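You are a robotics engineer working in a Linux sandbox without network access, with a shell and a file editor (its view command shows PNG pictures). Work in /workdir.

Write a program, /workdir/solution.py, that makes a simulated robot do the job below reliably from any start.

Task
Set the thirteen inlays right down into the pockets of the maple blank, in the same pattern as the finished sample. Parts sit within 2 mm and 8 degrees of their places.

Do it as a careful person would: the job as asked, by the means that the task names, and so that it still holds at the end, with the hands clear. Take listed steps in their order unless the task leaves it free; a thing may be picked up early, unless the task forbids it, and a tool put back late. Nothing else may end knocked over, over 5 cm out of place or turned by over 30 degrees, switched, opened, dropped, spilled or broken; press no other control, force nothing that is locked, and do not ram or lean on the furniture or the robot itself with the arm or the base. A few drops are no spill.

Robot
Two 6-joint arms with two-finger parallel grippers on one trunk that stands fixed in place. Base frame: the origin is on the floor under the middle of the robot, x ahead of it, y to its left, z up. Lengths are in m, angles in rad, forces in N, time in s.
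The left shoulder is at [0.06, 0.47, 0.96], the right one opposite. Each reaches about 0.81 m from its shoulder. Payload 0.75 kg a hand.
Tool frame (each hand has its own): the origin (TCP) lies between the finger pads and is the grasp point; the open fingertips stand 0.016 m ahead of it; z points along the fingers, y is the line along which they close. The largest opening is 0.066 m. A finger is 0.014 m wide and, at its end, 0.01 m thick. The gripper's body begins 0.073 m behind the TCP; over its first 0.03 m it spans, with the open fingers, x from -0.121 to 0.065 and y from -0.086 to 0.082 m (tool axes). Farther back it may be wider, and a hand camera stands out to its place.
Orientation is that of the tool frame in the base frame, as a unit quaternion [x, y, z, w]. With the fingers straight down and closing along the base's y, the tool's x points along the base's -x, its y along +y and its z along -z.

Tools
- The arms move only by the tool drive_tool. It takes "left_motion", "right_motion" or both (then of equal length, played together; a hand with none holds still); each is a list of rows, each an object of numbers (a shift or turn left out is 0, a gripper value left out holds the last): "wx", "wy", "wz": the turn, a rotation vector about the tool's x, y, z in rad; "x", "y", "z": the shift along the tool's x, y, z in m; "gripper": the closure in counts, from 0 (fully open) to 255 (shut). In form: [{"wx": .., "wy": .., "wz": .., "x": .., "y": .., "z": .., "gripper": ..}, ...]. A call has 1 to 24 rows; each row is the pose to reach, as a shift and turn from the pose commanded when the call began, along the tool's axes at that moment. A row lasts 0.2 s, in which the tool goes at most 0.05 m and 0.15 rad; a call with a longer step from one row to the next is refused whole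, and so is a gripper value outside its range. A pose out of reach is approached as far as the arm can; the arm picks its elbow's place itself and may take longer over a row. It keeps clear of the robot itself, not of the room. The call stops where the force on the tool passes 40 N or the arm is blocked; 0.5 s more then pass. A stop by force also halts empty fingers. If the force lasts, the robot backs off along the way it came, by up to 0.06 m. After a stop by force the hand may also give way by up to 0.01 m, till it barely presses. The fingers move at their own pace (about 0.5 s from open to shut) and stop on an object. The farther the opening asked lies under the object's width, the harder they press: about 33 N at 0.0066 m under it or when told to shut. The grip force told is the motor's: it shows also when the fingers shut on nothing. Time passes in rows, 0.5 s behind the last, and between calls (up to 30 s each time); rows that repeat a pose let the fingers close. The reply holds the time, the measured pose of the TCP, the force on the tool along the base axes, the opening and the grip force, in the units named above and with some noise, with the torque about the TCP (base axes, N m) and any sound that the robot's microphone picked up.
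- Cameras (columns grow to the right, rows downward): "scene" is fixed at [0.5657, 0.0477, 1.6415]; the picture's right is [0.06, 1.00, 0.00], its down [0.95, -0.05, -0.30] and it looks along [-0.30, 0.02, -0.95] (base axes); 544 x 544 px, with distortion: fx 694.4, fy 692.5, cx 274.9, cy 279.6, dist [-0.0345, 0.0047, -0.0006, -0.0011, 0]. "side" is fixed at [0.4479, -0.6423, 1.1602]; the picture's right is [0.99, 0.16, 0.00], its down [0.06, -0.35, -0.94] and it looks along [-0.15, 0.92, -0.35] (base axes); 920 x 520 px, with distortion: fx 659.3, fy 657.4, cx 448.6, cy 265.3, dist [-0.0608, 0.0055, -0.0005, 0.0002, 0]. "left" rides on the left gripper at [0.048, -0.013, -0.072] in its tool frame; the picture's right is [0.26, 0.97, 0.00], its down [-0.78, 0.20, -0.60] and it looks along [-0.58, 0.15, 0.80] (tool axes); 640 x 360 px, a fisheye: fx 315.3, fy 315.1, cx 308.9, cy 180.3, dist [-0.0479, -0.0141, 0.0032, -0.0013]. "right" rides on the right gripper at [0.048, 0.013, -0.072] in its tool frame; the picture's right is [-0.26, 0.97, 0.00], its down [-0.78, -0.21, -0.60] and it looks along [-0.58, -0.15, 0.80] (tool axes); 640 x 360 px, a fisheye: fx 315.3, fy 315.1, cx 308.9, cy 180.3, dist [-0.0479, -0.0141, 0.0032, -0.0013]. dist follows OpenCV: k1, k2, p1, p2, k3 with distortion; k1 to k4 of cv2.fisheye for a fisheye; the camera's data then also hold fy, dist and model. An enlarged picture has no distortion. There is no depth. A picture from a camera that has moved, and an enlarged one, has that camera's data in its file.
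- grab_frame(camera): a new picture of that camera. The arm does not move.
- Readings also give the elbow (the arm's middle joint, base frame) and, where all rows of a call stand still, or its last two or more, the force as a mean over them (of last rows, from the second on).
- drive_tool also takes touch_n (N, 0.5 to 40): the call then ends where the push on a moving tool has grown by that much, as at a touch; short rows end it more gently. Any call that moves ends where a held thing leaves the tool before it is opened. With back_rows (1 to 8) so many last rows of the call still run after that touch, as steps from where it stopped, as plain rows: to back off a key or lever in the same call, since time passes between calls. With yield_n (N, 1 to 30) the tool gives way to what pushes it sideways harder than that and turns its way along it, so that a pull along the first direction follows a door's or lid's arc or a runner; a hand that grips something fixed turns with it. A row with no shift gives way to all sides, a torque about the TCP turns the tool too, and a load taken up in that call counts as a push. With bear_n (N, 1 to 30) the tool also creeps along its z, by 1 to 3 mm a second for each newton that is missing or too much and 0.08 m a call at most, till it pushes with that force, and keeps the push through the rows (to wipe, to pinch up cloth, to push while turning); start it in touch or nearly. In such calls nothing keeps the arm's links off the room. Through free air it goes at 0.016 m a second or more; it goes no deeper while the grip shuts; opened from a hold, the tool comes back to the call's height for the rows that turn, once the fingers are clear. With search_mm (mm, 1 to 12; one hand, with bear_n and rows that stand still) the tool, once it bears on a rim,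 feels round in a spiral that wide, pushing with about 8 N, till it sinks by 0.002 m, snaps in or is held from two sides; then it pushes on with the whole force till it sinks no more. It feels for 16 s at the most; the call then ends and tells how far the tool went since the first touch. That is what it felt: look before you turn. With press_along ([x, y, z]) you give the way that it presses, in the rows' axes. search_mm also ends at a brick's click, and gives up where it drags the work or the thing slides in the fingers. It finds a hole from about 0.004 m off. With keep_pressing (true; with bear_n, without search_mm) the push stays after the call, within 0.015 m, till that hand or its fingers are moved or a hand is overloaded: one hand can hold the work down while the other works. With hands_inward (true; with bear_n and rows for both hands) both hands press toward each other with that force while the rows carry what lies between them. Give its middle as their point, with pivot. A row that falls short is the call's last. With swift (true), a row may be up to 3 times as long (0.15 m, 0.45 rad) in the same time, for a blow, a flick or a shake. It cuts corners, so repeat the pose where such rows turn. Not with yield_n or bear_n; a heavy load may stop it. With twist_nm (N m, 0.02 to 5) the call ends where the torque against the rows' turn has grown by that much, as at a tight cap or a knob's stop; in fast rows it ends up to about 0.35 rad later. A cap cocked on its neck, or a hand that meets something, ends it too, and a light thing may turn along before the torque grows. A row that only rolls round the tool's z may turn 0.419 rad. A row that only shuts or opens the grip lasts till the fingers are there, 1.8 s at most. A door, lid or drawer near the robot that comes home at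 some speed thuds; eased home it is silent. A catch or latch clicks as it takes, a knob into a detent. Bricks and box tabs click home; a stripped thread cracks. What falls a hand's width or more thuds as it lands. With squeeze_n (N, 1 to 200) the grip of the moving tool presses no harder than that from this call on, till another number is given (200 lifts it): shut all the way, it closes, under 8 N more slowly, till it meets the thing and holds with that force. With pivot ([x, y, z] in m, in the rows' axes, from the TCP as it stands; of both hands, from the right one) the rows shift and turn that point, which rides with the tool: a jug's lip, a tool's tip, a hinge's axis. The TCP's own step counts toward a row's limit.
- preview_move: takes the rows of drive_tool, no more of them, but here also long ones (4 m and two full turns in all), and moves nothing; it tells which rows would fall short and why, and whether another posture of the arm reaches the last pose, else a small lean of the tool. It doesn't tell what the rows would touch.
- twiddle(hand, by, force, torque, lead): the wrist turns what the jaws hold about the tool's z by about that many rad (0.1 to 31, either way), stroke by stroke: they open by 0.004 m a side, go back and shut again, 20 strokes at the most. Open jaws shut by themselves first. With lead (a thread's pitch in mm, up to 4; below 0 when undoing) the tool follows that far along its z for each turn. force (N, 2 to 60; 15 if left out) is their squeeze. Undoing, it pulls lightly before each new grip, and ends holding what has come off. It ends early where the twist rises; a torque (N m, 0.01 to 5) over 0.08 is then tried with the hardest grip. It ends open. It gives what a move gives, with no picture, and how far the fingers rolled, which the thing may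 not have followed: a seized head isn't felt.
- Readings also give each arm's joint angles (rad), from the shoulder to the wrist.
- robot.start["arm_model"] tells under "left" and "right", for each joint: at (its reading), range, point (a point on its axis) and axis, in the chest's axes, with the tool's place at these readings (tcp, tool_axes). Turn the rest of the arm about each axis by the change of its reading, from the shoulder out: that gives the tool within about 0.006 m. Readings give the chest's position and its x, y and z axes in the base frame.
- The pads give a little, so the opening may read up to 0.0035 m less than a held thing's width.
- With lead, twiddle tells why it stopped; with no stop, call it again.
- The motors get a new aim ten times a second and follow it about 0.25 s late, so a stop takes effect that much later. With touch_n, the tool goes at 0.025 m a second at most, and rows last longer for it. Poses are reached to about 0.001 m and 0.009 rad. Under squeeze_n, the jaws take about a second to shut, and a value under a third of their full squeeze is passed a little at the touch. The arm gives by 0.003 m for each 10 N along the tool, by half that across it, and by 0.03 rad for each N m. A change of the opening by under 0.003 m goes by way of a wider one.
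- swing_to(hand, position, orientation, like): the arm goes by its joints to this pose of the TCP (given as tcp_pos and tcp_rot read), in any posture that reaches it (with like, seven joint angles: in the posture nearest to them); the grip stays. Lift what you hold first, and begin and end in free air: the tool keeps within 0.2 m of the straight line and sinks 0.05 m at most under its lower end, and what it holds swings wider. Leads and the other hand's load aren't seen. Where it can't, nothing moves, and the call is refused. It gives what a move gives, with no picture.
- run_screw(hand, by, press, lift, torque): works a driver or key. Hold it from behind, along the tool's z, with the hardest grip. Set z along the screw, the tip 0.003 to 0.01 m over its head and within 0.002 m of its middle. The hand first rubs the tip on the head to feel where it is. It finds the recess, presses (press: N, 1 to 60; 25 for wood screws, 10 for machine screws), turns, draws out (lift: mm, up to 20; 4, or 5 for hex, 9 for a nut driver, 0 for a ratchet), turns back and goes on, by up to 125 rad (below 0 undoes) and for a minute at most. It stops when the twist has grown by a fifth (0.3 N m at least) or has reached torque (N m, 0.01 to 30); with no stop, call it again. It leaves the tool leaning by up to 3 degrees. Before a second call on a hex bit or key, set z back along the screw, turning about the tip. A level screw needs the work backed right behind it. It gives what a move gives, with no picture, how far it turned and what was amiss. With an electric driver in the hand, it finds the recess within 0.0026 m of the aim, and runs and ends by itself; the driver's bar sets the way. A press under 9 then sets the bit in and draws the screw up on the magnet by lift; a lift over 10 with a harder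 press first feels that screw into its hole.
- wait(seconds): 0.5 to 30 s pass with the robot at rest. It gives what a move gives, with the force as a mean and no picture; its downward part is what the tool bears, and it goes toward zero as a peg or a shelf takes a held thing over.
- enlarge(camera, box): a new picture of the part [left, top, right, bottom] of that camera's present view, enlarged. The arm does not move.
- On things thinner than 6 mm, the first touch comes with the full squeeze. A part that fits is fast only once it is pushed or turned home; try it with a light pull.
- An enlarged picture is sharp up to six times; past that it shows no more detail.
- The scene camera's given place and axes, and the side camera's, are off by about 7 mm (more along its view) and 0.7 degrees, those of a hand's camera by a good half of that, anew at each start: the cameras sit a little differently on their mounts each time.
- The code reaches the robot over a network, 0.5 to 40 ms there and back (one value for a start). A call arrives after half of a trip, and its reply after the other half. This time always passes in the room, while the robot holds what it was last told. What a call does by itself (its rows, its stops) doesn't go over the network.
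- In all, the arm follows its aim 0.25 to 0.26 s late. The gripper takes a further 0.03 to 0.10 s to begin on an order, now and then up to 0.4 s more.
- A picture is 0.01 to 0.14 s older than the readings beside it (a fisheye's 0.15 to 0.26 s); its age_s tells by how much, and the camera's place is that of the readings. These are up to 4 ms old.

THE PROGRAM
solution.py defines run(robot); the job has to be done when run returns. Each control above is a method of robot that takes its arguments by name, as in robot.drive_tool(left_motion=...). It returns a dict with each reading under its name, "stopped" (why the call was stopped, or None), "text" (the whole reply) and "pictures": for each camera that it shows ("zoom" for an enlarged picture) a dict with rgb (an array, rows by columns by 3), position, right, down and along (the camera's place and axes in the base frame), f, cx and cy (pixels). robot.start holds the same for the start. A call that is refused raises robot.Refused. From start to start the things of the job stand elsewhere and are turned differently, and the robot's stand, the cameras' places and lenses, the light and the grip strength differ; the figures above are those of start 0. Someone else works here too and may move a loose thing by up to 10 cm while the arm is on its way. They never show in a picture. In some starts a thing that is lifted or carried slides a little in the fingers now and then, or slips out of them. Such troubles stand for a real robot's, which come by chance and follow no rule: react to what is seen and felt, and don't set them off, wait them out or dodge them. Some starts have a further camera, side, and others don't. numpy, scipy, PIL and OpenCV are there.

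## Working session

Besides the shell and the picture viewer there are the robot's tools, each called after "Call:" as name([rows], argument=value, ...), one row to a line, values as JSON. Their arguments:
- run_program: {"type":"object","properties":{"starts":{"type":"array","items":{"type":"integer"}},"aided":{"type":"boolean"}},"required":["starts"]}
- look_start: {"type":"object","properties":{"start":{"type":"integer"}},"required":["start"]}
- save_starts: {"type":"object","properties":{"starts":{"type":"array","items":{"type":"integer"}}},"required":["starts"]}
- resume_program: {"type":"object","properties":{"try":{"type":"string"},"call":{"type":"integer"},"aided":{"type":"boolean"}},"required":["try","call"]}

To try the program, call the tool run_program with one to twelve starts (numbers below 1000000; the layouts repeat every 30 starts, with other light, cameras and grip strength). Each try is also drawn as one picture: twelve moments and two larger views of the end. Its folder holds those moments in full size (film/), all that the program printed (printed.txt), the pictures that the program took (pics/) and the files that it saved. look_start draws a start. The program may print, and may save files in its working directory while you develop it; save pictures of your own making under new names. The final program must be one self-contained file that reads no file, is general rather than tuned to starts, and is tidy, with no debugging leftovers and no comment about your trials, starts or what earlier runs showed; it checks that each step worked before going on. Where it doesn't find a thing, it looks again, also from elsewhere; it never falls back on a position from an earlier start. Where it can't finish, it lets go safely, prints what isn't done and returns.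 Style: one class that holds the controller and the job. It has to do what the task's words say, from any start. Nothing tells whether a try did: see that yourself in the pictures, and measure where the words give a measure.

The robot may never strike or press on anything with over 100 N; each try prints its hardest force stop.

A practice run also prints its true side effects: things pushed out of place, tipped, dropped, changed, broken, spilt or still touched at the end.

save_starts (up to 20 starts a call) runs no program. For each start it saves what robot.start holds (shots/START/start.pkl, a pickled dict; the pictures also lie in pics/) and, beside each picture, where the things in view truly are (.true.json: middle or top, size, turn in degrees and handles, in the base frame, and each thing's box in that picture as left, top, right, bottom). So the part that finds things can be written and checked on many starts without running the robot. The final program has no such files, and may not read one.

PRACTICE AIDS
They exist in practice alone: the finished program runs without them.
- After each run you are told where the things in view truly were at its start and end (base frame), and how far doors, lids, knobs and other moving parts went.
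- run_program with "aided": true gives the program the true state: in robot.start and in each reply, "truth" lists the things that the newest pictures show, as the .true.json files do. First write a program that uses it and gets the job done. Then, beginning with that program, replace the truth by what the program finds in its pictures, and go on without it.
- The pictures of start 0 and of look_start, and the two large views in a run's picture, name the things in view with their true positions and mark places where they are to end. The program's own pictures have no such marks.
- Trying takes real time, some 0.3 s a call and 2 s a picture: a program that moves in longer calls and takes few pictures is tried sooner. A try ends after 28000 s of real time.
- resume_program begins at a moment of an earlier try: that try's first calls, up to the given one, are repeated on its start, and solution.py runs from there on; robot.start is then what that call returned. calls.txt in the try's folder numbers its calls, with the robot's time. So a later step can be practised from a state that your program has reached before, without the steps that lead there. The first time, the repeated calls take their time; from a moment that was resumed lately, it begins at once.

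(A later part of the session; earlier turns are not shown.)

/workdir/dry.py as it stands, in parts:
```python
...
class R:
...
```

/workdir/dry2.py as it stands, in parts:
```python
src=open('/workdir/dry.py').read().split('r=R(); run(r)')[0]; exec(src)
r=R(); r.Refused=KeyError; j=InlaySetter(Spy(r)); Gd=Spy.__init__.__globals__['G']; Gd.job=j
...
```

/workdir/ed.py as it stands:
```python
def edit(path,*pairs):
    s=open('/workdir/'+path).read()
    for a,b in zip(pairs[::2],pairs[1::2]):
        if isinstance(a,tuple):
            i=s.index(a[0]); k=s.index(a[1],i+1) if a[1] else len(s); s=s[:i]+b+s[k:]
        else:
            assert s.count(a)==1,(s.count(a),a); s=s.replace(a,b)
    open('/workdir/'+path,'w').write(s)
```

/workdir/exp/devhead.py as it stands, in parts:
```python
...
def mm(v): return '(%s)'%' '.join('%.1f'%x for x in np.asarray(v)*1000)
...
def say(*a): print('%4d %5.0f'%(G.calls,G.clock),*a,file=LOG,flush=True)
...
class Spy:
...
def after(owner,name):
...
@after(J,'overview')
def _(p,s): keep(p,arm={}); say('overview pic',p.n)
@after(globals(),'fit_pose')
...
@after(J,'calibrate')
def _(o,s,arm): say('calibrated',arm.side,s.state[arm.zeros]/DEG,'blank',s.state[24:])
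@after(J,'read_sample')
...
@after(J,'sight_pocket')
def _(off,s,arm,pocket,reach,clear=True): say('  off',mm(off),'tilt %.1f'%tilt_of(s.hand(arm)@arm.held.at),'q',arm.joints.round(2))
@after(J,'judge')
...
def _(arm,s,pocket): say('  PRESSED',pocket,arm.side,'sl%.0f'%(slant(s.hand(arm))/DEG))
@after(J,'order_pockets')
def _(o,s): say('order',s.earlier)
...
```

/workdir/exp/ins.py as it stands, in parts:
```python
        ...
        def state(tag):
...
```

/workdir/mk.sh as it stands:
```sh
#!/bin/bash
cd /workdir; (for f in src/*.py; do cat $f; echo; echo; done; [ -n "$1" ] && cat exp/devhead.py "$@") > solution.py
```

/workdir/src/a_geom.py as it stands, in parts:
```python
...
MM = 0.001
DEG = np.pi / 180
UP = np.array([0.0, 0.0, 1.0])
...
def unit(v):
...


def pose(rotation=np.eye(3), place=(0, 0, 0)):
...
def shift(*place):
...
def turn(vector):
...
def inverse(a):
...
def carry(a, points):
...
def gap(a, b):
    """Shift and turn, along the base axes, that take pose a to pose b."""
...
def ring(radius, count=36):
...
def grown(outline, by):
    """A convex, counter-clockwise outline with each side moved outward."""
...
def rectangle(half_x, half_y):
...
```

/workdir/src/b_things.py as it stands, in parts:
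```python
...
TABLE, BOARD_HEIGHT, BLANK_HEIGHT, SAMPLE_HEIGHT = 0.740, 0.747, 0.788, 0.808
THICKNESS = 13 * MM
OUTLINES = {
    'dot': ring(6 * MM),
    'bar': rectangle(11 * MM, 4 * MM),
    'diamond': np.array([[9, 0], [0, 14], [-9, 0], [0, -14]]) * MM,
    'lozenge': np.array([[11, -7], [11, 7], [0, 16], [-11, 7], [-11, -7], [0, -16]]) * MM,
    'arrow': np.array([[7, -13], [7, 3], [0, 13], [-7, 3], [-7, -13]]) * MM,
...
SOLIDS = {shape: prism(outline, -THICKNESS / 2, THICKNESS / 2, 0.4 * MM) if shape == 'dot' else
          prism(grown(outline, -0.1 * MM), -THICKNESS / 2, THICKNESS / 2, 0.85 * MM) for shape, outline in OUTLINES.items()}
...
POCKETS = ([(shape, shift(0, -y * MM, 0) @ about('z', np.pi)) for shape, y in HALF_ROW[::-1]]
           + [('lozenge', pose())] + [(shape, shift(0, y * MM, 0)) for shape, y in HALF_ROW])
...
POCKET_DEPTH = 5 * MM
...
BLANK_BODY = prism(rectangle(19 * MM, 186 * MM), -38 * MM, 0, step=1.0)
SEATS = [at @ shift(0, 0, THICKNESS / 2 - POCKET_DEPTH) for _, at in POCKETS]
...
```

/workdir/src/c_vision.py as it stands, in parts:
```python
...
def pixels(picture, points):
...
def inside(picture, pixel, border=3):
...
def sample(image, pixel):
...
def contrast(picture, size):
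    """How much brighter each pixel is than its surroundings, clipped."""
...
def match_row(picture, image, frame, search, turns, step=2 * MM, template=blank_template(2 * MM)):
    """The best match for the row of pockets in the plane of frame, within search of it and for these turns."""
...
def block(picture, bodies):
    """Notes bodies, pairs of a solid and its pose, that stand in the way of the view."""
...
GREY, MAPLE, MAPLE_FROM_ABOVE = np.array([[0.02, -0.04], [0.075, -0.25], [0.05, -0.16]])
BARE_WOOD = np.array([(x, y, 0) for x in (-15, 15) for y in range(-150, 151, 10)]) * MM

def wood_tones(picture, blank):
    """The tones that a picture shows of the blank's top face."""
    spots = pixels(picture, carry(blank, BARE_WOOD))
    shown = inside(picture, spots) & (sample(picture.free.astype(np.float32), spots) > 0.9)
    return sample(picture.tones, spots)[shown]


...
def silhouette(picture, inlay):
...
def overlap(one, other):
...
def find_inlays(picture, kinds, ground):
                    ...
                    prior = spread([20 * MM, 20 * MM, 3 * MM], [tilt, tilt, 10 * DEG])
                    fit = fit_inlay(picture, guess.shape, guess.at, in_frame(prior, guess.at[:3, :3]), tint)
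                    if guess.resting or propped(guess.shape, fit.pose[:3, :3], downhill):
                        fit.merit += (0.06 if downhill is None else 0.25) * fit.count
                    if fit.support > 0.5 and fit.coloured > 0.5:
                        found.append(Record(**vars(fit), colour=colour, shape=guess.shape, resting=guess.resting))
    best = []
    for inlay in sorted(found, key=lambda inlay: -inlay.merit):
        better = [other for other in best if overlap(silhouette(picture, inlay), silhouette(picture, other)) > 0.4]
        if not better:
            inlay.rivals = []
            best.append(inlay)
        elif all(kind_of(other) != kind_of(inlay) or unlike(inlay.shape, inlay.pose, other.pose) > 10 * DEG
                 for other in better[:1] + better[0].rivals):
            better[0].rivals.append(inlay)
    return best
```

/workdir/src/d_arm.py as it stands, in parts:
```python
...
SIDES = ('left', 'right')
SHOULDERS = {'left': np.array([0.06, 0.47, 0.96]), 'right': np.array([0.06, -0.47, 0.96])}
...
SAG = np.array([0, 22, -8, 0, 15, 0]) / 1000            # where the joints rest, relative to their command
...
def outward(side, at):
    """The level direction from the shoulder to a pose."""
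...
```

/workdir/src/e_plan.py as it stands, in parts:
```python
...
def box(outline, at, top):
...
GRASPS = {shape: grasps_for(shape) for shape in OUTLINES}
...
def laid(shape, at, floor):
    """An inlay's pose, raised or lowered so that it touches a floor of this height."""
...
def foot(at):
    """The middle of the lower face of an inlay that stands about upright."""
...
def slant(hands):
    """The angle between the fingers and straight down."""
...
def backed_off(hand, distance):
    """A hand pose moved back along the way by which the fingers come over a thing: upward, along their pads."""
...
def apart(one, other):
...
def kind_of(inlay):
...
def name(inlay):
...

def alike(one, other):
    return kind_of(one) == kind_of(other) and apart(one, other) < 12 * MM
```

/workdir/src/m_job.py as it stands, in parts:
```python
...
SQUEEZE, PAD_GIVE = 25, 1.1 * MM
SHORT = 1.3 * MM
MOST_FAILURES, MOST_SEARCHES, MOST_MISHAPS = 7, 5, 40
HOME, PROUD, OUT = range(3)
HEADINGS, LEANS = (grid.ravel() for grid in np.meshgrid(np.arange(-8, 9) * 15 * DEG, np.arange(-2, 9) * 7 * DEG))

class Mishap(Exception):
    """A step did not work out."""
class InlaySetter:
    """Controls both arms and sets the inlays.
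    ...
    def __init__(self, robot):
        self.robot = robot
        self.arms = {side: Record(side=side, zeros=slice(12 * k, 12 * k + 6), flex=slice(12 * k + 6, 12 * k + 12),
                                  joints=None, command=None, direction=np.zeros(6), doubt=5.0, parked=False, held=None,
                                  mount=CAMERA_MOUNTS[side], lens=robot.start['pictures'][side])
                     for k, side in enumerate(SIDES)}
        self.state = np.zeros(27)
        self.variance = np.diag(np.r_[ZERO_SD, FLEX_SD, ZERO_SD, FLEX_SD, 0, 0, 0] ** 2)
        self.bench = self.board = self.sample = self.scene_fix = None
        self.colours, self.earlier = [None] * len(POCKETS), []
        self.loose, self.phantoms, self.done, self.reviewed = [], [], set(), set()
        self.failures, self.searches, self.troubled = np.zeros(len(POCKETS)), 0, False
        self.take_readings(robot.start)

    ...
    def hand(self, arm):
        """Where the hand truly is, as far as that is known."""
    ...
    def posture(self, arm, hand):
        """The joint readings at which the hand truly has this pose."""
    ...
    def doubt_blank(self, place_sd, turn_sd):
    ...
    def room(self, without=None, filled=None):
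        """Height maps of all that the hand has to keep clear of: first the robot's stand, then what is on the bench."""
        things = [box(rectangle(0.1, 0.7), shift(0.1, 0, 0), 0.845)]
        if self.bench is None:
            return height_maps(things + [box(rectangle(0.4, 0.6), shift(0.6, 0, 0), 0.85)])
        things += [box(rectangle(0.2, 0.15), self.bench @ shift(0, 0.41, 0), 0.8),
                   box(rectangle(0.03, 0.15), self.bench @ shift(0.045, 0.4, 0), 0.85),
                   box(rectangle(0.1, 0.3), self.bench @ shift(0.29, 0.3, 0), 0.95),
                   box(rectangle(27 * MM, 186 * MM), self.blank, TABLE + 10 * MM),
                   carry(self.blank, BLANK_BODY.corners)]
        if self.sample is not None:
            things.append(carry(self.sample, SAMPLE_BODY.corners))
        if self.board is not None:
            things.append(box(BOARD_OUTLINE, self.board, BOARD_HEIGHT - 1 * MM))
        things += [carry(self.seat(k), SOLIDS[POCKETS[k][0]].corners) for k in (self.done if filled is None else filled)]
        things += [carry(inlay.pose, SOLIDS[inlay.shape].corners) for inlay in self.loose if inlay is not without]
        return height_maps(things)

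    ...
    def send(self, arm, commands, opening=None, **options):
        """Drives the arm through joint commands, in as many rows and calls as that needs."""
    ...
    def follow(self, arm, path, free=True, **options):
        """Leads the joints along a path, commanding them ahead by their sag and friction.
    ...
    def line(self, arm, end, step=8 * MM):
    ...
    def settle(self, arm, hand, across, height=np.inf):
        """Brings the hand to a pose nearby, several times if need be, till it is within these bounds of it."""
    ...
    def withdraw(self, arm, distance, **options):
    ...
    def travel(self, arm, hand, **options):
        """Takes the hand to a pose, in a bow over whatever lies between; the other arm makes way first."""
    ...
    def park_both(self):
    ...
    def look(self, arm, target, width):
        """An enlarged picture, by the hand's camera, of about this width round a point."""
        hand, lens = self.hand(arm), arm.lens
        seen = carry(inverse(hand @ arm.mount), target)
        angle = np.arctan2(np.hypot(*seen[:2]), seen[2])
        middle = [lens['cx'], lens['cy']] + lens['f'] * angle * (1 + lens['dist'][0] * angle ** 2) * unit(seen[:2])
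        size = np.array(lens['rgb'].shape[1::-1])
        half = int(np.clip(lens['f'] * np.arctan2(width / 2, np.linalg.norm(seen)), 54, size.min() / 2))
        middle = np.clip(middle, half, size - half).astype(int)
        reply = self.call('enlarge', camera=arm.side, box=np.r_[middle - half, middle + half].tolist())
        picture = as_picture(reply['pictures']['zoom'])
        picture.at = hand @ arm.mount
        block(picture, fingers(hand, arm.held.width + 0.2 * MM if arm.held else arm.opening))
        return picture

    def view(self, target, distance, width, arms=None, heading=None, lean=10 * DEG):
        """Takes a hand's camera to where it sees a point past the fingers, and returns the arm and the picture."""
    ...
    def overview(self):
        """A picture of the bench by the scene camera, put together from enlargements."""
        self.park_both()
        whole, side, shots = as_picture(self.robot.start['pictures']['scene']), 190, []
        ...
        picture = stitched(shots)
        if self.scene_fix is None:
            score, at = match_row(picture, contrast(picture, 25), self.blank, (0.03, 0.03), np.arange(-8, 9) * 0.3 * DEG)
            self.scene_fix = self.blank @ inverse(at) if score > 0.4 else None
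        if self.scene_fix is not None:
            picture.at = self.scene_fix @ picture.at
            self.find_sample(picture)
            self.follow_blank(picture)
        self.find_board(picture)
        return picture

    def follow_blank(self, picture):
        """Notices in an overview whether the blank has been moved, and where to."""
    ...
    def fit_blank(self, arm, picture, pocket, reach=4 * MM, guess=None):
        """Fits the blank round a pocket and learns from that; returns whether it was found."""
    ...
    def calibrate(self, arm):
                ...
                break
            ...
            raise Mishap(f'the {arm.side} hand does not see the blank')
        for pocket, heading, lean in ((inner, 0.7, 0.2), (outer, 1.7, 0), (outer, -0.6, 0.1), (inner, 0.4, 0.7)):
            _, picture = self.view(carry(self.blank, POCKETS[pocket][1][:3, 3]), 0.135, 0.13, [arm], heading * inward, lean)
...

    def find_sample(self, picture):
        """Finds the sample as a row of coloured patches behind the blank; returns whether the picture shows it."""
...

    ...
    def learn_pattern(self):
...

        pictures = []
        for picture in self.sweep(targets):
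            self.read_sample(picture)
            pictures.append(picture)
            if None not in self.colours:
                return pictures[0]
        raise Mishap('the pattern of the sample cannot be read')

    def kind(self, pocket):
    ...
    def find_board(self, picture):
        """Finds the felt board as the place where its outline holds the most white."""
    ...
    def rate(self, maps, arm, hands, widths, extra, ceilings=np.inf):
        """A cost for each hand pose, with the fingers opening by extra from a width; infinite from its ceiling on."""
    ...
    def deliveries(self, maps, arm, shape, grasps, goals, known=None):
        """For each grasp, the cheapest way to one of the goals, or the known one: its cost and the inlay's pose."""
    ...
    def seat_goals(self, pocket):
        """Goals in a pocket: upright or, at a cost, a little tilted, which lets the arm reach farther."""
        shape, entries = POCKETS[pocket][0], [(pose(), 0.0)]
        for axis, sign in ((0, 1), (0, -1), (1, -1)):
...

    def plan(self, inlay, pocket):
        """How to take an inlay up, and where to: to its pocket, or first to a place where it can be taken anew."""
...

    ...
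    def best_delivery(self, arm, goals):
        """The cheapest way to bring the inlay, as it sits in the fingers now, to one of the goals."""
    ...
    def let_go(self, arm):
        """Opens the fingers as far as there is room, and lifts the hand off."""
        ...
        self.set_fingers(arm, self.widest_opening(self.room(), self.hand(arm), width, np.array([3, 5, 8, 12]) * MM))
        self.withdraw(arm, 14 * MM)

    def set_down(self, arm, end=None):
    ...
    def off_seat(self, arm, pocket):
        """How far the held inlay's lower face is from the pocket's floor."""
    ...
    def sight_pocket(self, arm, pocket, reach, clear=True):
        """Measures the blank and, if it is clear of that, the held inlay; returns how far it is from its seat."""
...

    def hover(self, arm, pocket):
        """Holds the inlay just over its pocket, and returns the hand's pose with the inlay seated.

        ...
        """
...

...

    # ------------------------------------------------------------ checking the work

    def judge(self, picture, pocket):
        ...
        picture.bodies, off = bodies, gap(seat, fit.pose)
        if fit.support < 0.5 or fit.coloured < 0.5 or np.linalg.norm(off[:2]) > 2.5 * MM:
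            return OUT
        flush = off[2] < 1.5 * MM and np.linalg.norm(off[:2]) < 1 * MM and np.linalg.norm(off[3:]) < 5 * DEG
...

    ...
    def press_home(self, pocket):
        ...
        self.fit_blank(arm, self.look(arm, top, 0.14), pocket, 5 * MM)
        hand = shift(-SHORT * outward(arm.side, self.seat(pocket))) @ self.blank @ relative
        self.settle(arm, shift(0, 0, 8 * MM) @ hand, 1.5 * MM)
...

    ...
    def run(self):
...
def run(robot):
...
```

```bash
cd /workdir; rm -rf src_old3; cp -r src src_old3; cat > /tmp/e1.py <<'E'
from ed import edit
edit('src/e_plan.py',
'''def alike(one, other):
    return kind_of(one) == kind_of(other) and apart(one, other) < 12 * MM
''','''def alike(one, other):
    return kind_of(one) == kind_of(other) and apart(one, other) < 12 * MM


# ---------------------------------------------------------------- the way into a pocket

def hooks_for(shape):
    """The ways to enter with one corner first: the tilt that dips it, and the direction into the pocket's corner."""
    outline = OUTLINES[shape]
    if shape == 'dot':
        ways = [(way, 1.2 * way) for way in ring(1, 12)]
    else:
        sides = np.stack([np.roll(outline, 1, 0) - outline, np.roll(outline, -1, 0) - outline], 1)
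        ways = zip(unit(-np.linalg.inv(sides).sum(-1)), grown(outline, 1.0) - outline)
    return [Record(tilt=angle * np.r_[-down[1], down[0], 0], down=np.r_[down, 0], pull=np.r_[pull, 0], cost=cost)
            for down, pull in ways for angle, cost in ((13 * DEG, 0), (8 * DEG, 1))]


HOOKS = {shape: hooks_for(shape) for shape in OUTLINES}


def in_pocket(shape, tilt, aside=np.zeros(3), height=0.0):
    """An inlay's pose in the frame of its seat: tilted, shifted aside, and this high over the pocket's floor."""
    return laid(shape, shift(aside - 5 * MM * UP) @ turn(tilt) @ shift(5 * MM * UP), height - THICKNESS / 2)


def way_in(shape, hook, last_tilt, aim, rows=np.arange(23)):
    """The poses, in the frame of its seat, through which an inlay is led into its pocket.

    It comes down tilted, dips one corner into the pocket, draws that against the walls and is righted there.
    Meanwhile it is led off by aim, because the soft arm slides outward when it bears on something.
    """
    shares = np.interp(rows, [1, 7, 19], [1.5, 1.2, 0])
    pulls = np.interp(rows, [7, 12, 18, 21], [-1.2, 2.5, 2.5, 0]) * MM
    leads = np.interp(rows, [5, 7, 18, 21], [0, 1, 1, 0])
    heights = np.interp(rows, [1, 5, 7, 12, 19], [12, 5, 1.5, 1.5, -2]) * MM
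    return np.array([in_pocket(shape, last_tilt + share * (hook.tilt - last_tilt), pull * hook.pull + lead * aim, height)
                     for share, pull, lead, height in zip(shares, pulls, leads, heights)])
''')
edit('src/c_vision.py',
('''        better = [other for other in best''',None),
'''        if all(overlap(silhouette(picture, inlay), silhouette(picture, other)) < 0.4 for other in best):
            best.append(inlay)
    return best
''',
'''def wood_tones(picture, blank):
    """The tones that a picture shows of the blank's top face."""
    spots = pixels(picture, carry(blank, BARE_WOOD))
    shown = inside(picture, spots) & (sample(picture.free.astype(np.float32), spots) > 0.9)
    return sample(picture.tones, spots)[shown]
''','''def colour_cast(pictures, blank, maple):
    """How a camera shifts the tones, by its pictures of the blank's top face, whose true tones are given."""
    tones = [maple]
    for picture in pictures:
        spots = pixels(picture, carry(blank, BARE_WOOD))
        shown = inside(picture, spots) & (sample(picture.free.astype(np.float32), spots) > 0.9)
        tones += list(sample(picture.tones, spots)[shown])
    return np.median(tones, 0) - maple
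''')
edit('src/m_job.py',
'''SHORT = 1.3 * MM
''','''SLIDE = 0.4                                                 # how far the tips slide outward for each length pressed in
''',
'''HEADINGS, LEANS =''','''# The board's tray and the things on it, the vice, its cue and the things at the back: x and y from the blank, and top.
NEIGHBOURS = [((-0.17, -0.01), (0.255, 0.56), 0.752), ((-0.17, -0.01), (0.268, 0.56), 0.8),
              ((0.003, 0.075), (0.213, 0.56), 0.775), ((0.015, 0.075), (0.25, 0.56), 0.85), ((0.19, 0.39), (0, 0.6), 0.95)]
HEADINGS, LEANS =''',
('''        things += [box(rectangle(0.2, 0.15)''','''        if self.sample is not None:
            things.append(carry(self.sample'''),
'''        things += [box(np.array(list(itertools.product(xs, ys))), self.bench, top) for xs, ys, top in NEIGHBOURS]
        things += [box(rectangle(27 * MM, 186 * MM), self.blank, TABLE + 10 * MM), carry(self.blank, BLANK_BODY.corners)]
''',
'''        self.bench = self.board = self.sample = self.scene_fix = None
''','''        self.bench = self.board = self.sample = self.scene_fix = None
        self.casts = {camera: np.zeros(2) for camera in (*SIDES, 'scene')}
''',
'''        picture.at = hand @ arm.mount
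        block(picture, fingers''','''        picture.at, picture.cast = hand @ arm.mount, self.casts[arm.side]
        block(picture, fingers''',
('''        if self.scene_fix is None:
            score, at''','''        self.find_board(picture)
        return picture'''),
'''        if self.scene_fix is None:
            score, at = match_row(picture, contrast(picture, 25), self.blank, (0.03, 0.03), np.arange(-8, 9) * 0.3 * DEG)
            if score > 0.4:
                self.scene_fix, self.casts['scene'] = self.blank @ inverse(at), colour_cast([picture], at, MAPLE_FROM_ABOVE)
        if self.scene_fix is not None:
            picture.at, picture.cast = self.scene_fix @ picture.at, self.casts['scene']
            self.find_sample(picture)
            self.follow_blank(picture)
''',
('''        for pocket, heading, lean in ((inner, 0.7''','''    def find_sample'''),
'''        pictures = []
        for pocket, heading, lean in ((inner, 0.7, 0.2), (outer, 1.7, 0), (outer, -0.6, 0.1), (inner, 0.4, 0.7)):
            _, picture = self.view(carry(self.blank, POCKETS[pocket][1][:3, 3]), 0.135, 0.13, [arm], heading * inward, lean)
            if self.fit_blank(arm, picture, pocket, 12 * MM):
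                pictures.append(picture)
        self.casts[arm.side] = colour_cast(pictures, self.blank, MAPLE)

''',
('''        shape, entries = POCKETS[pocket][0], [(pose(), 0.0)]''','''    def plan(self'''),
'''        shape, entries = POCKETS[pocket][0], [(np.zeros(3), 0.0)]
        for axis, sign in ((0, 1), (0, -1), (1, -1)):
            entries += [(SEATS[pocket][axis, :3] * sign * angle, 0.8 + 40 * angle ** 2)
                        for angle in np.array([5, 9, 12, 16]) * DEG
                        if OUTLINES[shape][:, 1 - axis].max() * np.sin(angle) < 2.4 * MM]
        return [Record(at=self.seat(pocket) @ in_pocket(shape, tilt), tilt=tilt, tips=[0], cost=cost, pocket=pocket)
                for tilt, cost in entries]

''',
('''    def hover(self''','''    # ------------------------------------------------------------ checking the work'''),
'''    def choose_hook(self, arm, way, tried):
        """The corner to enter by: one toward the arm, for which the hand has room, and not one that has just failed."""
        held, goal = arm.held, way.goal
        seat, grip = self.seat(goal.pocket), inverse(goal.at) @ way.end @ inverse(held.at)
        away = outward(arm.side, seat) @ seat[:3, :3]
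        hooks = HOOKS[held.shape] + [Record(tilt=goal.tilt, down=np.zeros(3), pull=np.zeros(3), cost=2)]
        poses = np.vstack([way_in(held.shape, hook, goal.tilt, 0, [1, 6, 13]) for hook in hooks])
        costs = self.rate(self.room(), arm, seat @ shift(2 * MM * UP) @ poses @ grip, np.full(len(poses), held.width), 0)
        costs = [0.5 * min(cost, 50) + hook.cost + 0.6 * (hook.down + unit(hook.pull)) @ away + (hook.pull @ away > 0)
                 + 0.7 * sum(hook.down @ other.down > 0.9 for other in tried)
                 for hook, cost in zip(hooks, costs.reshape(-1, 3).max(1))]
        return hooks[np.argmin(costs)]

    def enter(self, arm, way, hook, aim):
        """Holds the inlay over its pocket by sight, and leads it in with a little twisting of the wrist."""
        held, pocket = arm.held, way.goal.pocket
        poses = way_in(held.shape, hook, way.goal.tilt, aim @ self.seat(pocket)[:3, :3]) @ inverse(way.goal.at) @ way.end
        hands = self.seat(pocket) @ poses @ inverse(held.at)
        for _ in range(3):
            self.follow(arm, self.line(arm, backed_off(hands[0], 3 * MM))[:-1] + self.run_up(arm, hands[0]))
            self.sight_pocket(arm, pocket, 4 * MM)
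            hands = self.seat(pocket) @ poses @ inverse(held.at)
            if np.linalg.norm(gap(hands[0], self.hand(arm))[:3]) < 3.5 * MM:
                break
        path, rows = np.array([self.posture(arm, hand) for hand in hands]), np.arange(len(hands))
        descent = path[7] - path[1]
        run_up = np.sign(descent) * np.maximum(0.01 - np.abs(descent), 0) * [1, 0, 1, 0, 0, 0]
        path -= np.outer(np.interp(rows, [1, 4.5], [1, 0]), run_up)
        path[:, 5] += np.interp(rows, [6, 7, 19, 21], [0, 2.5, 2.5, 0]) * DEG * np.where(rows % 4 < 2, 1, -1)
        self.follow(arm, path, free=False)
        self.doubt_blank(1 * MM, 0.3 * DEG)

    def press(self, arm, hand, depths, sway):
        """Presses down from a pose by these depths in turn, while the waist sways and the wrist twists; then eases off."""
        away = outward(arm.side, hand)
        radius, path = (hand[:3, 3] - SHOULDERS[arm.side]) @ away, []
        for k, depth in enumerate(depths):
            joints = self.posture(arm, shift(-depth * UP - SLIDE * max(depth, 0) * away) @ hand)
            size = np.clip(min(k, len(depths) - 2 - k) / 2, 0, 1)
            joints[0] += size * sway / radius * np.sin(k * np.pi / 3)
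            joints[5] += size * 3 * DEG * (1 if k % 4 < 2 else -1)
            path.append(joints)
        self.follow(arm, path, free=False)
        self.send(arm, [self.posture(arm, shift(0, 0, -2 * MM) @ self.hand(arm)) - SAG] * 2)
        arm.direction = np.zeros(6)
        self.doubt_blank(1 * MM, 0.3 * DEG)

    def insert(self, arm, pocket, end):
        """Brings the held inlay into its pocket and lets it go there; each miss corrects the aim of the next try."""
        held, aim, tried = arm.held, -1.5 * MM * outward(arm.side, end), []
        self.travel(arm, shift(0, 0, POCKET_DEPTH + 14 * MM) @ end @ inverse(held.at))
        for _ in range(MOST_TRIES):
            self.sight_pocket(arm, pocket, 5 * MM)
            way = self.best_delivery(arm, self.seat_goals(pocket))
            if way.cost > 12 or np.linalg.norm(gap(held.first, held.at)[3:]) > 14 * DEG:
                raise Mishap(f'the {name(held)} sits badly in the fingers')
            if np.linalg.norm(gap(self.hand(arm) @ held.at, way.end)[3:]) > 0.5:
                self.travel(arm, shift(0, 0, POCKET_DEPTH + 14 * MM) @ way.end @ inverse(held.at))
            tried.append(self.choose_hook(arm, way, tried))
            last, deep = inverse(self.seat(pocket)) @ way.end, 2.3 * MM + 0.6 * (foot(way.end) - foot(self.seat(pocket)))[2]
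            self.enter(arm, way, tried[-1], aim)
            off = self.sight_pocket(arm, pocket, 4 * MM, clear=False)
            if deep < off[2] < POCKET_DEPTH and np.linalg.norm(off[:2]) < 2.3 * MM:
                self.press(arm, shift(0, 0, 2 * MM) @ self.seat(pocket) @ last @ inverse(held.at),
                           np.linspace(2, 7, 20) * MM, 1.8 * MM)
                off, deep = self.sight_pocket(arm, pocket, 4 * MM, clear=False), deep + 0.7 * MM
            if off[2] < deep and np.linalg.norm(off[:2]) < 3 * MM:
                return self.let_go(arm)
            aim = aim - 0.35 * off * [1, 1, 0]
            aim *= min(1, 3.5 * MM / np.linalg.norm(aim))
            self.withdraw(arm, 15 * MM)
        raise Mishap(f'the {name(held)} does not go into its pocket')

''',
'MOST_FAILURES, MOST_SEARCHES, MOST_MISHAPS = 7, 5, 40','MOST_TRIES, MOST_FAILURES, MOST_SEARCHES, MOST_MISHAPS = 7, 7, 5, 40',
'''np.linalg.norm(off[:2]) > 2.5 * MM:
            return OUT''','''np.linalg.norm(off[:2]) > 2.5 * MM or off[2] > 6 * MM:
            return OUT''',
('''        hand = shift(-SHORT * outward(arm.side, self.seat(pocket)))''','''        self.withdraw(arm, 14 * MM)
        return arm'''),
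'''        hand = shift(0, 0, 1 * MM) @ self.blank @ relative
        self.settle(arm, shift(0, 0, 7 * MM) @ hand, 1.5 * MM)
        self.press(arm, hand, np.linspace(-5, 6, 18) * MM, 0)
''')
E
PYTHONPATH=. python3 /tmp/e1.py; cat >> exp/devhead.py <<'E'
E
python3 - <<'E'
import sys; sys.path.insert(0,'/workdir')
from ed import edit
edit('exp/devhead.py',"@after(J,'order_pockets')","""@after(J,'enter')
def _(o,s,arm,way,hook,aim):
    seat=s.seat(way.goal.pocket); out=outward(arm.side,seat); o=out@seat[:3,:3]; G.R=np.array([out,np.cross(UP,out),UP])
    say('  ENTER',arm.held.shape,way.goal.pocket,arm.side,'sl%.0f'%(slant(s.hand(arm))/DEG),'tilt%.0f'%(np.linalg.norm(hook.tilt)/DEG),'wend%.0f'%(np.linalg.norm(way.goal.tilt)/DEG),'down%.0f pull%.0f'%tuple(np.degrees(np.arccos(-unit(v)@o)) for v in (hook.down,hook.pull)),'aim',mm(G.R@aim),'F',(G.R@G.reply[arm.side+'_ft_force']).round(0))
@after(J,'press')
def _(o,s,arm,hand,depths,sway): say('  PRESS sway%.1f'%(sway*1e3))
@after(J,'order_pockets')""",
"say('  off',mm(off),","say('  off' if clear else '  RESULT',mm(off if clear else G.R@off),",
"say('calibrated',arm.side,","say('calibrated',arm.side,'cast',s.casts[arm.side],",
"say('overview pic',p.n)","say('overview pic',p.n,'cast',p.cast)")
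E
cat > t37.py <<'E'
from dev import *
for s in HOOKS:
    print(s,[(np.round(h.down[:2],2).tolist(),np.round(h.pull[:2],2).tolist()) for h in HOOKS[s][::2]][:6])
    h=HOOKS[s][0]; P=way_in(s,h,np.zeros(3),np.zeros(3)); c=carry(P[7],SOLIDS[s].corners); print(c[c[:,2].argmin()]*1e3)
E
python3 t37.py; cat dry2.py | head -50
```

```text
dot [([1.0, 0.0], [1.2, 0.0]), ([0.87, 0.5], [1.04, 0.6]), ([0.5, 0.87], [0.6, 1.04]), ([0.0, 1.0], [0.0, 1.2]), ([-0.5, 0.87], [-0.6, 1.04]), ([-0.87, 0.5], [-1.04, 0.6])]
[ 3.6564 -0.     -4.6   ]
bar [([0.34, -0.94], [1.0, -1.0]), ([0.34, 0.94], [1.0, 1.0]), ([-0.34, 0.94], [-1.0, 1.0]), ([-0.34, -0.94], [-1.0, -1.0])]
[ 8.7109 -1.4676 -4.15  ]
diamond [([1.0, -0.0], [1.19, 0.0]), ([-0.0, 1.0], [0.0, 1.85]), ([-1.0, -0.0], [-1.19, 0.0]), ([-0.0, -1.0], [0.0, -1.85])]
[ 5.9793  0.     -4.15  ]
lozenge [([0.9, -0.43], [1.0, -0.47]), ([0.9, 0.43], [1.0, 0.47]), ([-0.0, 1.0], [0.0, 1.29]), ([-0.9, 0.43], [-1.0, 0.47]), ([-0.9, -0.43], [-1.0, -0.47]), ([-0.0, -1.0], [0.0, -1.29])]
[ 8.2971 -5.7167 -4.15  ]
arrow [([0.75, -0.66], [1.0, -1.0]), ([0.97, 0.26], [1.0, 0.32]), ([-0.0, 1.0], [0.0, 1.74]), ([-0.97, 0.26], [-1.0, 0.32]), ([-0.75, -0.66], [-1.0, -1.0])]
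[  4.3722 -10.432   -4.15  ]
src=open('/workdir/dry.py').read().split('r=R(); run(r)')[0]; exec(src)
r=R(); r.Refused=KeyError; j=InlaySetter(Spy(r)); Gd=Spy.__init__.__globals__['G']; Gd.job=j
j.state[24:]=[0.56,0,0.05]; j.bench=j.blank; j.park_both()
type(j).sight_pocket=lambda s,arm,pocket,reach,clear=True: s.off_seat(arm,pocket)*[1,1,0]
_f=type(j).follow
def follow(s,arm,path,free=True,**k):
    if not free and j.show: print(((np.array(path)-path[0])*1e3).round().astype(int).T); j.show-=1
    _f(s,arm,path,free,**k)
type(j).follow=follow
for pocket in range(13):
    j.show=pocket in(2,9); arm=j.arms['right' if pocket<7 else 'left']; shape=POCKETS[pocket][0]; gr=GRASPS[shape]
    w=j.deliveries(j.room(),arm,shape,gr,j.seat_goals(pocket)); k=(w.costs+gr.costs).argmin(); at=inverse(gr.hands[k])
    arm.held=Record(colour='red',shape=shape,width=gr.widths[k],at=at,gripped=at,first=at)
    try: j.insert(arm,pocket,w.poses[k])
    except Mishap as e: print(e)
    j.done.add(pocket)
print(open('res.txt').read())
```

```bash
cd /workdir; cat > /tmp/e2.py <<'E'
from ed import edit
edit('src/m_job.py','''        hand = shift(0, 0, 1 * MM) @ self.blank @ relative
        self.settle(arm, shift(0, 0, 7 * MM) @ hand, 1.5 * MM)
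        self.press(arm, hand, np.linspace(-5, 6, 18) * MM, 0)
''','''        hand = shift(0, 0, 3 * MM) @ self.blank @ relative
        self.settle(arm, shift(0, 0, 5 * MM) @ hand, 1.5 * MM)
        self.press(arm, hand, np.linspace(-3, 8, 18) * MM, 0)
''')
E
PYTHONPATH=. python3 /tmp/e2.py; ./mk.sh exp/none.py; cat dry.py; cat > dry3.py <<'E'
src=open('/workdir/dry.py').read().split('r=R(); run(r)')[0]; exec(src)
r=R(); r.Refused=KeyError; j=InlaySetter(Spy(r)); Gd=Spy.__init__.__globals__['G']; Gd.job=j
j.state[24:]=[0.6,0,0.05]; j.bench=j.blank; j.park_both()
cnt=[0]
def sp(s,arm,pocket,reach,clear=True):
    cnt[0]+=not clear
    return s.off_seat(arm,pocket)*[1,1,0]+[0,0,(0.006,0.004,0.0045,0)[cnt[0]%4]]
type(j).sight_pocket=sp
for pocket in range(13):
    arm=j.arms['right' if pocket<7 else 'left']; shape=POCKETS[pocket][0]; gr=GRASPS[shape]
    w=j.deliveries(j.room(),arm,shape,gr,j.seat_goals(pocket)); k=(w.costs+gr.costs).argmin(); at=inverse(gr.hands[k])
    arm.held=Record(colour='red',shape=shape,width=gr.widths[k],at=at,gripped=at,first=at)
    try: j.insert(arm,pocket,w.poses[k])
    except Mishap as e: print(e)
    j.done.add(pocket)
print(open('log.txt').read())
E
cd /tmp && python3 /workdir/dry3.py | grep -v fingers
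```

```text
# kinematic dry run: checks row limits and python errors, pictures are blank
import runpy, numpy as np, os, pickle, sys
os.makedirs('/tmp/dry',exist_ok=True); os.chdir('/tmp/dry'); G=runpy.run_path('/workdir/solution.py'); globals().update({k:v for k,v in G.items() if not k.startswith('__')})
class R:
    t=0; calls=0
    def __init__(s):
        s.start=pickle.load(open('/workdir/shots/0/start.pkl','rb')); s.T={}; s.o={h:.066 for h in SIDES}; s.start['truth']=pickle.load(open('/workdir/layouts.pkl','rb'))[0]
        for h in SIDES: s.T[h]=pose(Rotation.from_quat(s.start[h+'_tcp_rot']).as_matrix(),s.start[h+'_tcp_pos'])
    def rep(s):
        r=dict(s.start,clock=s.t,stopped=None,text='')
        for h in SIDES: r[h+'_joint angles']=np.insert((joints_for(h,s.T[h]@inverse(TCP))+SAG)*JOINT_SIGNS[h],2,0); r[h+'_opening']=s.o[h]
        return r
    def swing_to(s,hand,position,orientation,like): s.T[hand]=pose(Rotation.from_quat(orientation).as_matrix(),position); return s.rep()
    def grab_frame(s,camera): return s.start
    def wait(s,**k): return s.rep()
    def enlarge(s,camera,box): return {'truth':[],'pictures':{'zoom':dict(s.start['pictures'][camera],rgb=np.full((640,640,3),128,np.uint8),f=1000,cx=320,cy=500)}}
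    def drive_tool(s,**k):
        for h in SIDES:
            if h+'_motion' in k:
                m=k[h+'_motion']; a=np.array([[0]*6]+[[r.get(n,0) for n in ('x','y','z','wx','wy','wz')] for r in m]); d=np.array([gap(untwist(x),untwist(y)) for x,y in zip(a,a[1:])])
                assert len(d)<=24 and np.linalg.norm(d[:,:3],axis=1).max()<.05 and np.linalg.norm(d[:,3:],axis=1).max()<.15,d
                s.T[h]=s.T[h]@untwist(a[-1]); s.o[h]=.066*(1-m[-1]['gripper']/255) if 'gripper' in m[-1] else s.o[h]
        s.t+=.2*len(d)+.5; return s.rep()
r=R(); run(r); print(r.t)
the red bar does not go into its pocket
the red bar does not go into its pocket
the red bar does not go into its pocket
   7    16   ENTER arrow 0 right sl42 tilt13 wend0 down13 pull11 aim (-1.5 0.0 0.0) F [-1.  0.  0.]
   9    21   PRESS sway1.8
  13    32   ENTER arrow 0 right sl42 tilt13 wend0 down70 pull73 aim (-0.6 -2.7 0.0) F [-1.  0.  0.]
  19    46   ENTER dot 1 right sl36 tilt13 wend0 down0 pull0 aim (-1.5 0.0 0.0) F [-1.  0.  0.]
  23    58   ENTER dot 1 right sl36 tilt13 wend0 down30 pull30 aim (-1.1 -2.0 0.0) F [-1.  0.  0.]
  25    63   PRESS sway1.8
  29    74   ENTER dot 1 right sl36 tilt13 wend0 down30 pull30 aim (0.1 -1.3 0.0) F [-1.  0.  0.]
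  34    86   ENTER bar 2 right sl42 tilt13 wend5 down38 pull13 aim (-1.5 -0.0 0.0) F [-1.  0.  0.]
  38    97   ENTER bar 2 right sl42 tilt13 wend5 down38 pull13 aim (-1.1 -0.1 0.0) F [-1.  0.  0.]
  40   103   PRESS sway1.8
  44   113   ENTER bar 2 right sl42 tilt13 wend5 down38 pull13 aim (-0.3 0.8 0.0) F [-1.  0.  0.]
  49   127   ENTER diamond 3 right sl36 tilt13 wend0 down57 pull57 aim (-1.5 -0.0 0.0) F [-1.  0.  0.]
  53   138   ENTER diamond 3 right sl36 tilt13 wend0 down57 pull57 aim (-2.6 0.1 0.0) F [-1.  0.  0.]
  57   148   ENTER diamond 3 right sl36 tilt8 wend0 down33 pull33 aim (-3.5 0.3 0.0) F [-1.  0.  0.]
  59   154   PRESS sway1.8
  63   165   ENTER diamond 3 right sl36 tilt13 wend0 down57 pull57 aim (-2.2 -2.4 0.0) F [-1.  0.  0.]
  67   175   ENTER diamond 3 right sl36 tilt8 wend0 down33 pull33 aim (-2.8 -2.1 0.0) F [-1.  0.  0.]
  69   181   PRESS sway1.8
  73   192   ENTER diamond 3 right sl36 tilt13 wend0 down57 pull57 aim (-1.0 -3.3 0.0) F [-1.  0.  0.]
  81   219   ENTER bar 4 right sl55 tilt13 wend9 down105 pull80 aim (-1.5 -0.0 0.0) F [-1.  0.  0.]
  86   231   ENTER bar 4 right sl55 tilt13 wend9 down105 pull80 aim (-2.5 -0.2 0.0) F [-1.  0.  0.]
  91   243   ENTER bar 4 right sl55 tilt13 wend9 down105 pull80 aim (-3.4 -0.5 0.0) F [-1.  0.  0.]
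  93   248   PRESS sway1.8
  97   259   ENTER bar 4 right sl54 tilt8 wend9 down35 pull10 aim (-2.7 -2.3 0.0) F [-1.  0.  0.]
 102   271   ENTER bar 4 right sl55 tilt9 wend9 down90 pull90 aim (-2.2 -2.3 0.0) F [-1.  0.  0.]
 107   283   ENTER bar 4 right sl55 tilt9 wend9 down90 pull90 aim (-2.0 -2.9 0.0) F [-1.  0.  0.]
 112   295   ENTER bar 4 right sl55 tilt9 wend9 down90 pull90 aim (-1.7 -3.1 0.0) F [-1.  0.  0.]
 120   324   ENTER dot 5 right sl42 tilt13 wend0 down24 pull24 aim (-1.5 -0.0 0.0) F [-1.  0.  0.]
 124   335   ENTER dot 5 right sl42 tilt13 wend0 down6 pull6 aim (-1.3 0.2 0.0) F [-1.  0.  0.]
 126   340   PRESS sway1.8
 130   351   ENTER dot 5 right sl42 tilt13 wend0 down54 pull54 aim (-0.5 -2.4 0.0) F [-1.  0.  0.]
 137   373   ENTER lozenge 6 right sl43 tilt13 wend0 down64 pull64 aim (-1.5 0.0 0.0) F [-1.  0.  0.]
 142   385   ENTER lozenge 6 right sl42 tilt8 wend0 down52 pull52 aim (-2.6 0.1 0.0) F [-1.  0.  0.]
 146   396   ENTER lozenge 6 right sl42 tilt13 wend0 down64 pull64 aim (-3.5 0.1 0.0) F [-1.  0.  0.]
 151   409   ENTER lozenge 6 right sl42 tilt8 wend0 down52 pull52 aim (-3.5 0.1 0.0) F [-1.  0.  0.]
 159   426   ENTER dot 7 left sl36 tilt13 wend0 down72 pull72 aim (-1.5 -0.0 0.0) F [ 0. -0. -0.]
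 163   437   ENTER dot 7 left sl36 tilt13 wend0 down48 pull48 aim (-2.5 0.2 0.0) F [ 0. -0. -0.]
 167   448   ENTER dot 7 left sl36 tilt13 wend0 down78 pull78 aim (-3.5 0.2 0.0) F [ 0. -0. -0.]
 171   459   ENTER dot 7 left sl36 tilt13 wend0 down72 pull72 aim (-3.5 0.0 0.0) F [ 0. -0. -0.]
 176   474   ENTER bar 8 left sl48 tilt8 wend5 down29 pull4 aim (-1.5 0.0 0.0) F [ 0. -0. -0.]
 180   484   ENTER bar 8 left sl48 tilt8 wend5 down29 pull4 aim (-1.1 2.1 0.0) F [ 0. -0. -0.]
 184   495   ENTER bar 8 left sl48 tilt8 wend5 down29 pull4 aim (-0.6 3.4 0.0) F [ 0. -0. -0.]
 189   506   ENTER bar 8 left sl49 tilt5 wend5 down90 pull90 aim (-0.1 3.5 0.0) F [ 0. -0. -0.]
 193   516   ENTER bar 8 left sl49 tilt5 wend5 down90 pull90 aim (-0.3 3.5 0.0) F [ 0. -0. -0.]
 198   528   ENTER bar 8 left sl48 tilt5 wend5 down90 pull90 aim (-0.4 3.5 0.0) F [ 0. -0. -0.]
 202   537   ENTER bar 8 left sl49 tilt5 wend5 down90 pull90 aim (0.5 3.5 0.0) F [ 0. -0. -0.]
 207   552   ENTER diamond 9 left sl30 tilt13 wend0 down50 pull50 aim (-1.5 0.0 0.0) F [ 0. -0. -0.]
 211   563   ENTER diamond 9 left sl30 tilt13 wend0 down50 pull50 aim (-2.6 -0.0 0.0) F [ 0. -0. -0.]
 215   574   ENTER diamond 9 left sl30 tilt8 wend0 down40 pull40 aim (-3.5 -0.2 0.0) F [ 0. -0. -0.]
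 217   579   PRESS sway1.8
 221   590   ENTER diamond 9 left sl30 tilt13 wend0 down50 pull50 aim (-2.2 0.4 0.0) F [ 0. -0. -0.]
 227   606   ENTER bar 10 left sl42 tilt13 wend0 down32 pull7 aim (-1.5 0.0 0.0) F [ 0. -0. -0.]
 231   617   ENTER bar 10 left sl42 tilt13 wend0 down32 pull7 aim (-1.1 2.0 0.0) F [ 0. -0. -0.]
 235   628   ENTER bar 10 left sl42 tilt13 wend0 down108 pull83 aim (-0.4 3.5 0.0) F [ 0. -0. -0.]
 237   633   PRESS sway1.8
 241   644   ENTER bar 10 left sl42 tilt13 wend0 down32 pull7 aim (0.5 3.5 0.0) F [ 0. -0. -0.]
 245   655   ENTER bar 10 left sl42 tilt13 wend0 down108 pull83 aim (0.7 3.4 0.0) F [ 0. -0. -0.]
 249   666   ENTER bar 10 left sl42 tilt13 wend0 down32 pull7 aim (1.8 3.0 0.0) F [ 0. -0. -0.]
 254   679   ENTER bar 10 left sl43 tilt13 wend0 down72 pull97 aim (1.5 3.2 0.0) F [ 0. -0. -0.]
 261   703   ENTER dot 11 left sl30 tilt13 wend0 down37 pull37 aim (-1.5 0.0 0.0) F [ 0. -0. -0.]
 265   714   ENTER dot 11 left sl30 tilt13 wend0 down67 pull67 aim (-1.1 0.0 0.0) F [ 0. -0. -0.]
 267   719   PRESS sway1.8
 271   729   ENTER dot 11 left sl30 tilt8 wend0 down7 pull7 aim (0.3 0.9 0.0) F [ 0. -0. -0.]
 279   753   ENTER arrow 12 left sl30 tilt13 wend0 down20 pull17 aim (-1.5 0.0 0.0) F [ 0. -0. -0.]
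 283   764   ENTER arrow 12 left sl30 tilt13 wend0 down76 pull80 aim (-1.0 0.0 0.0) F [ 0. -0. -0.]
 285   770   PRESS sway1.8
 289   781   ENTER arrow 12 left sl30 tilt13 wend0 down20 pull17 aim (0.4 0.9 0.0) F [ 0. -0. -0.]
```

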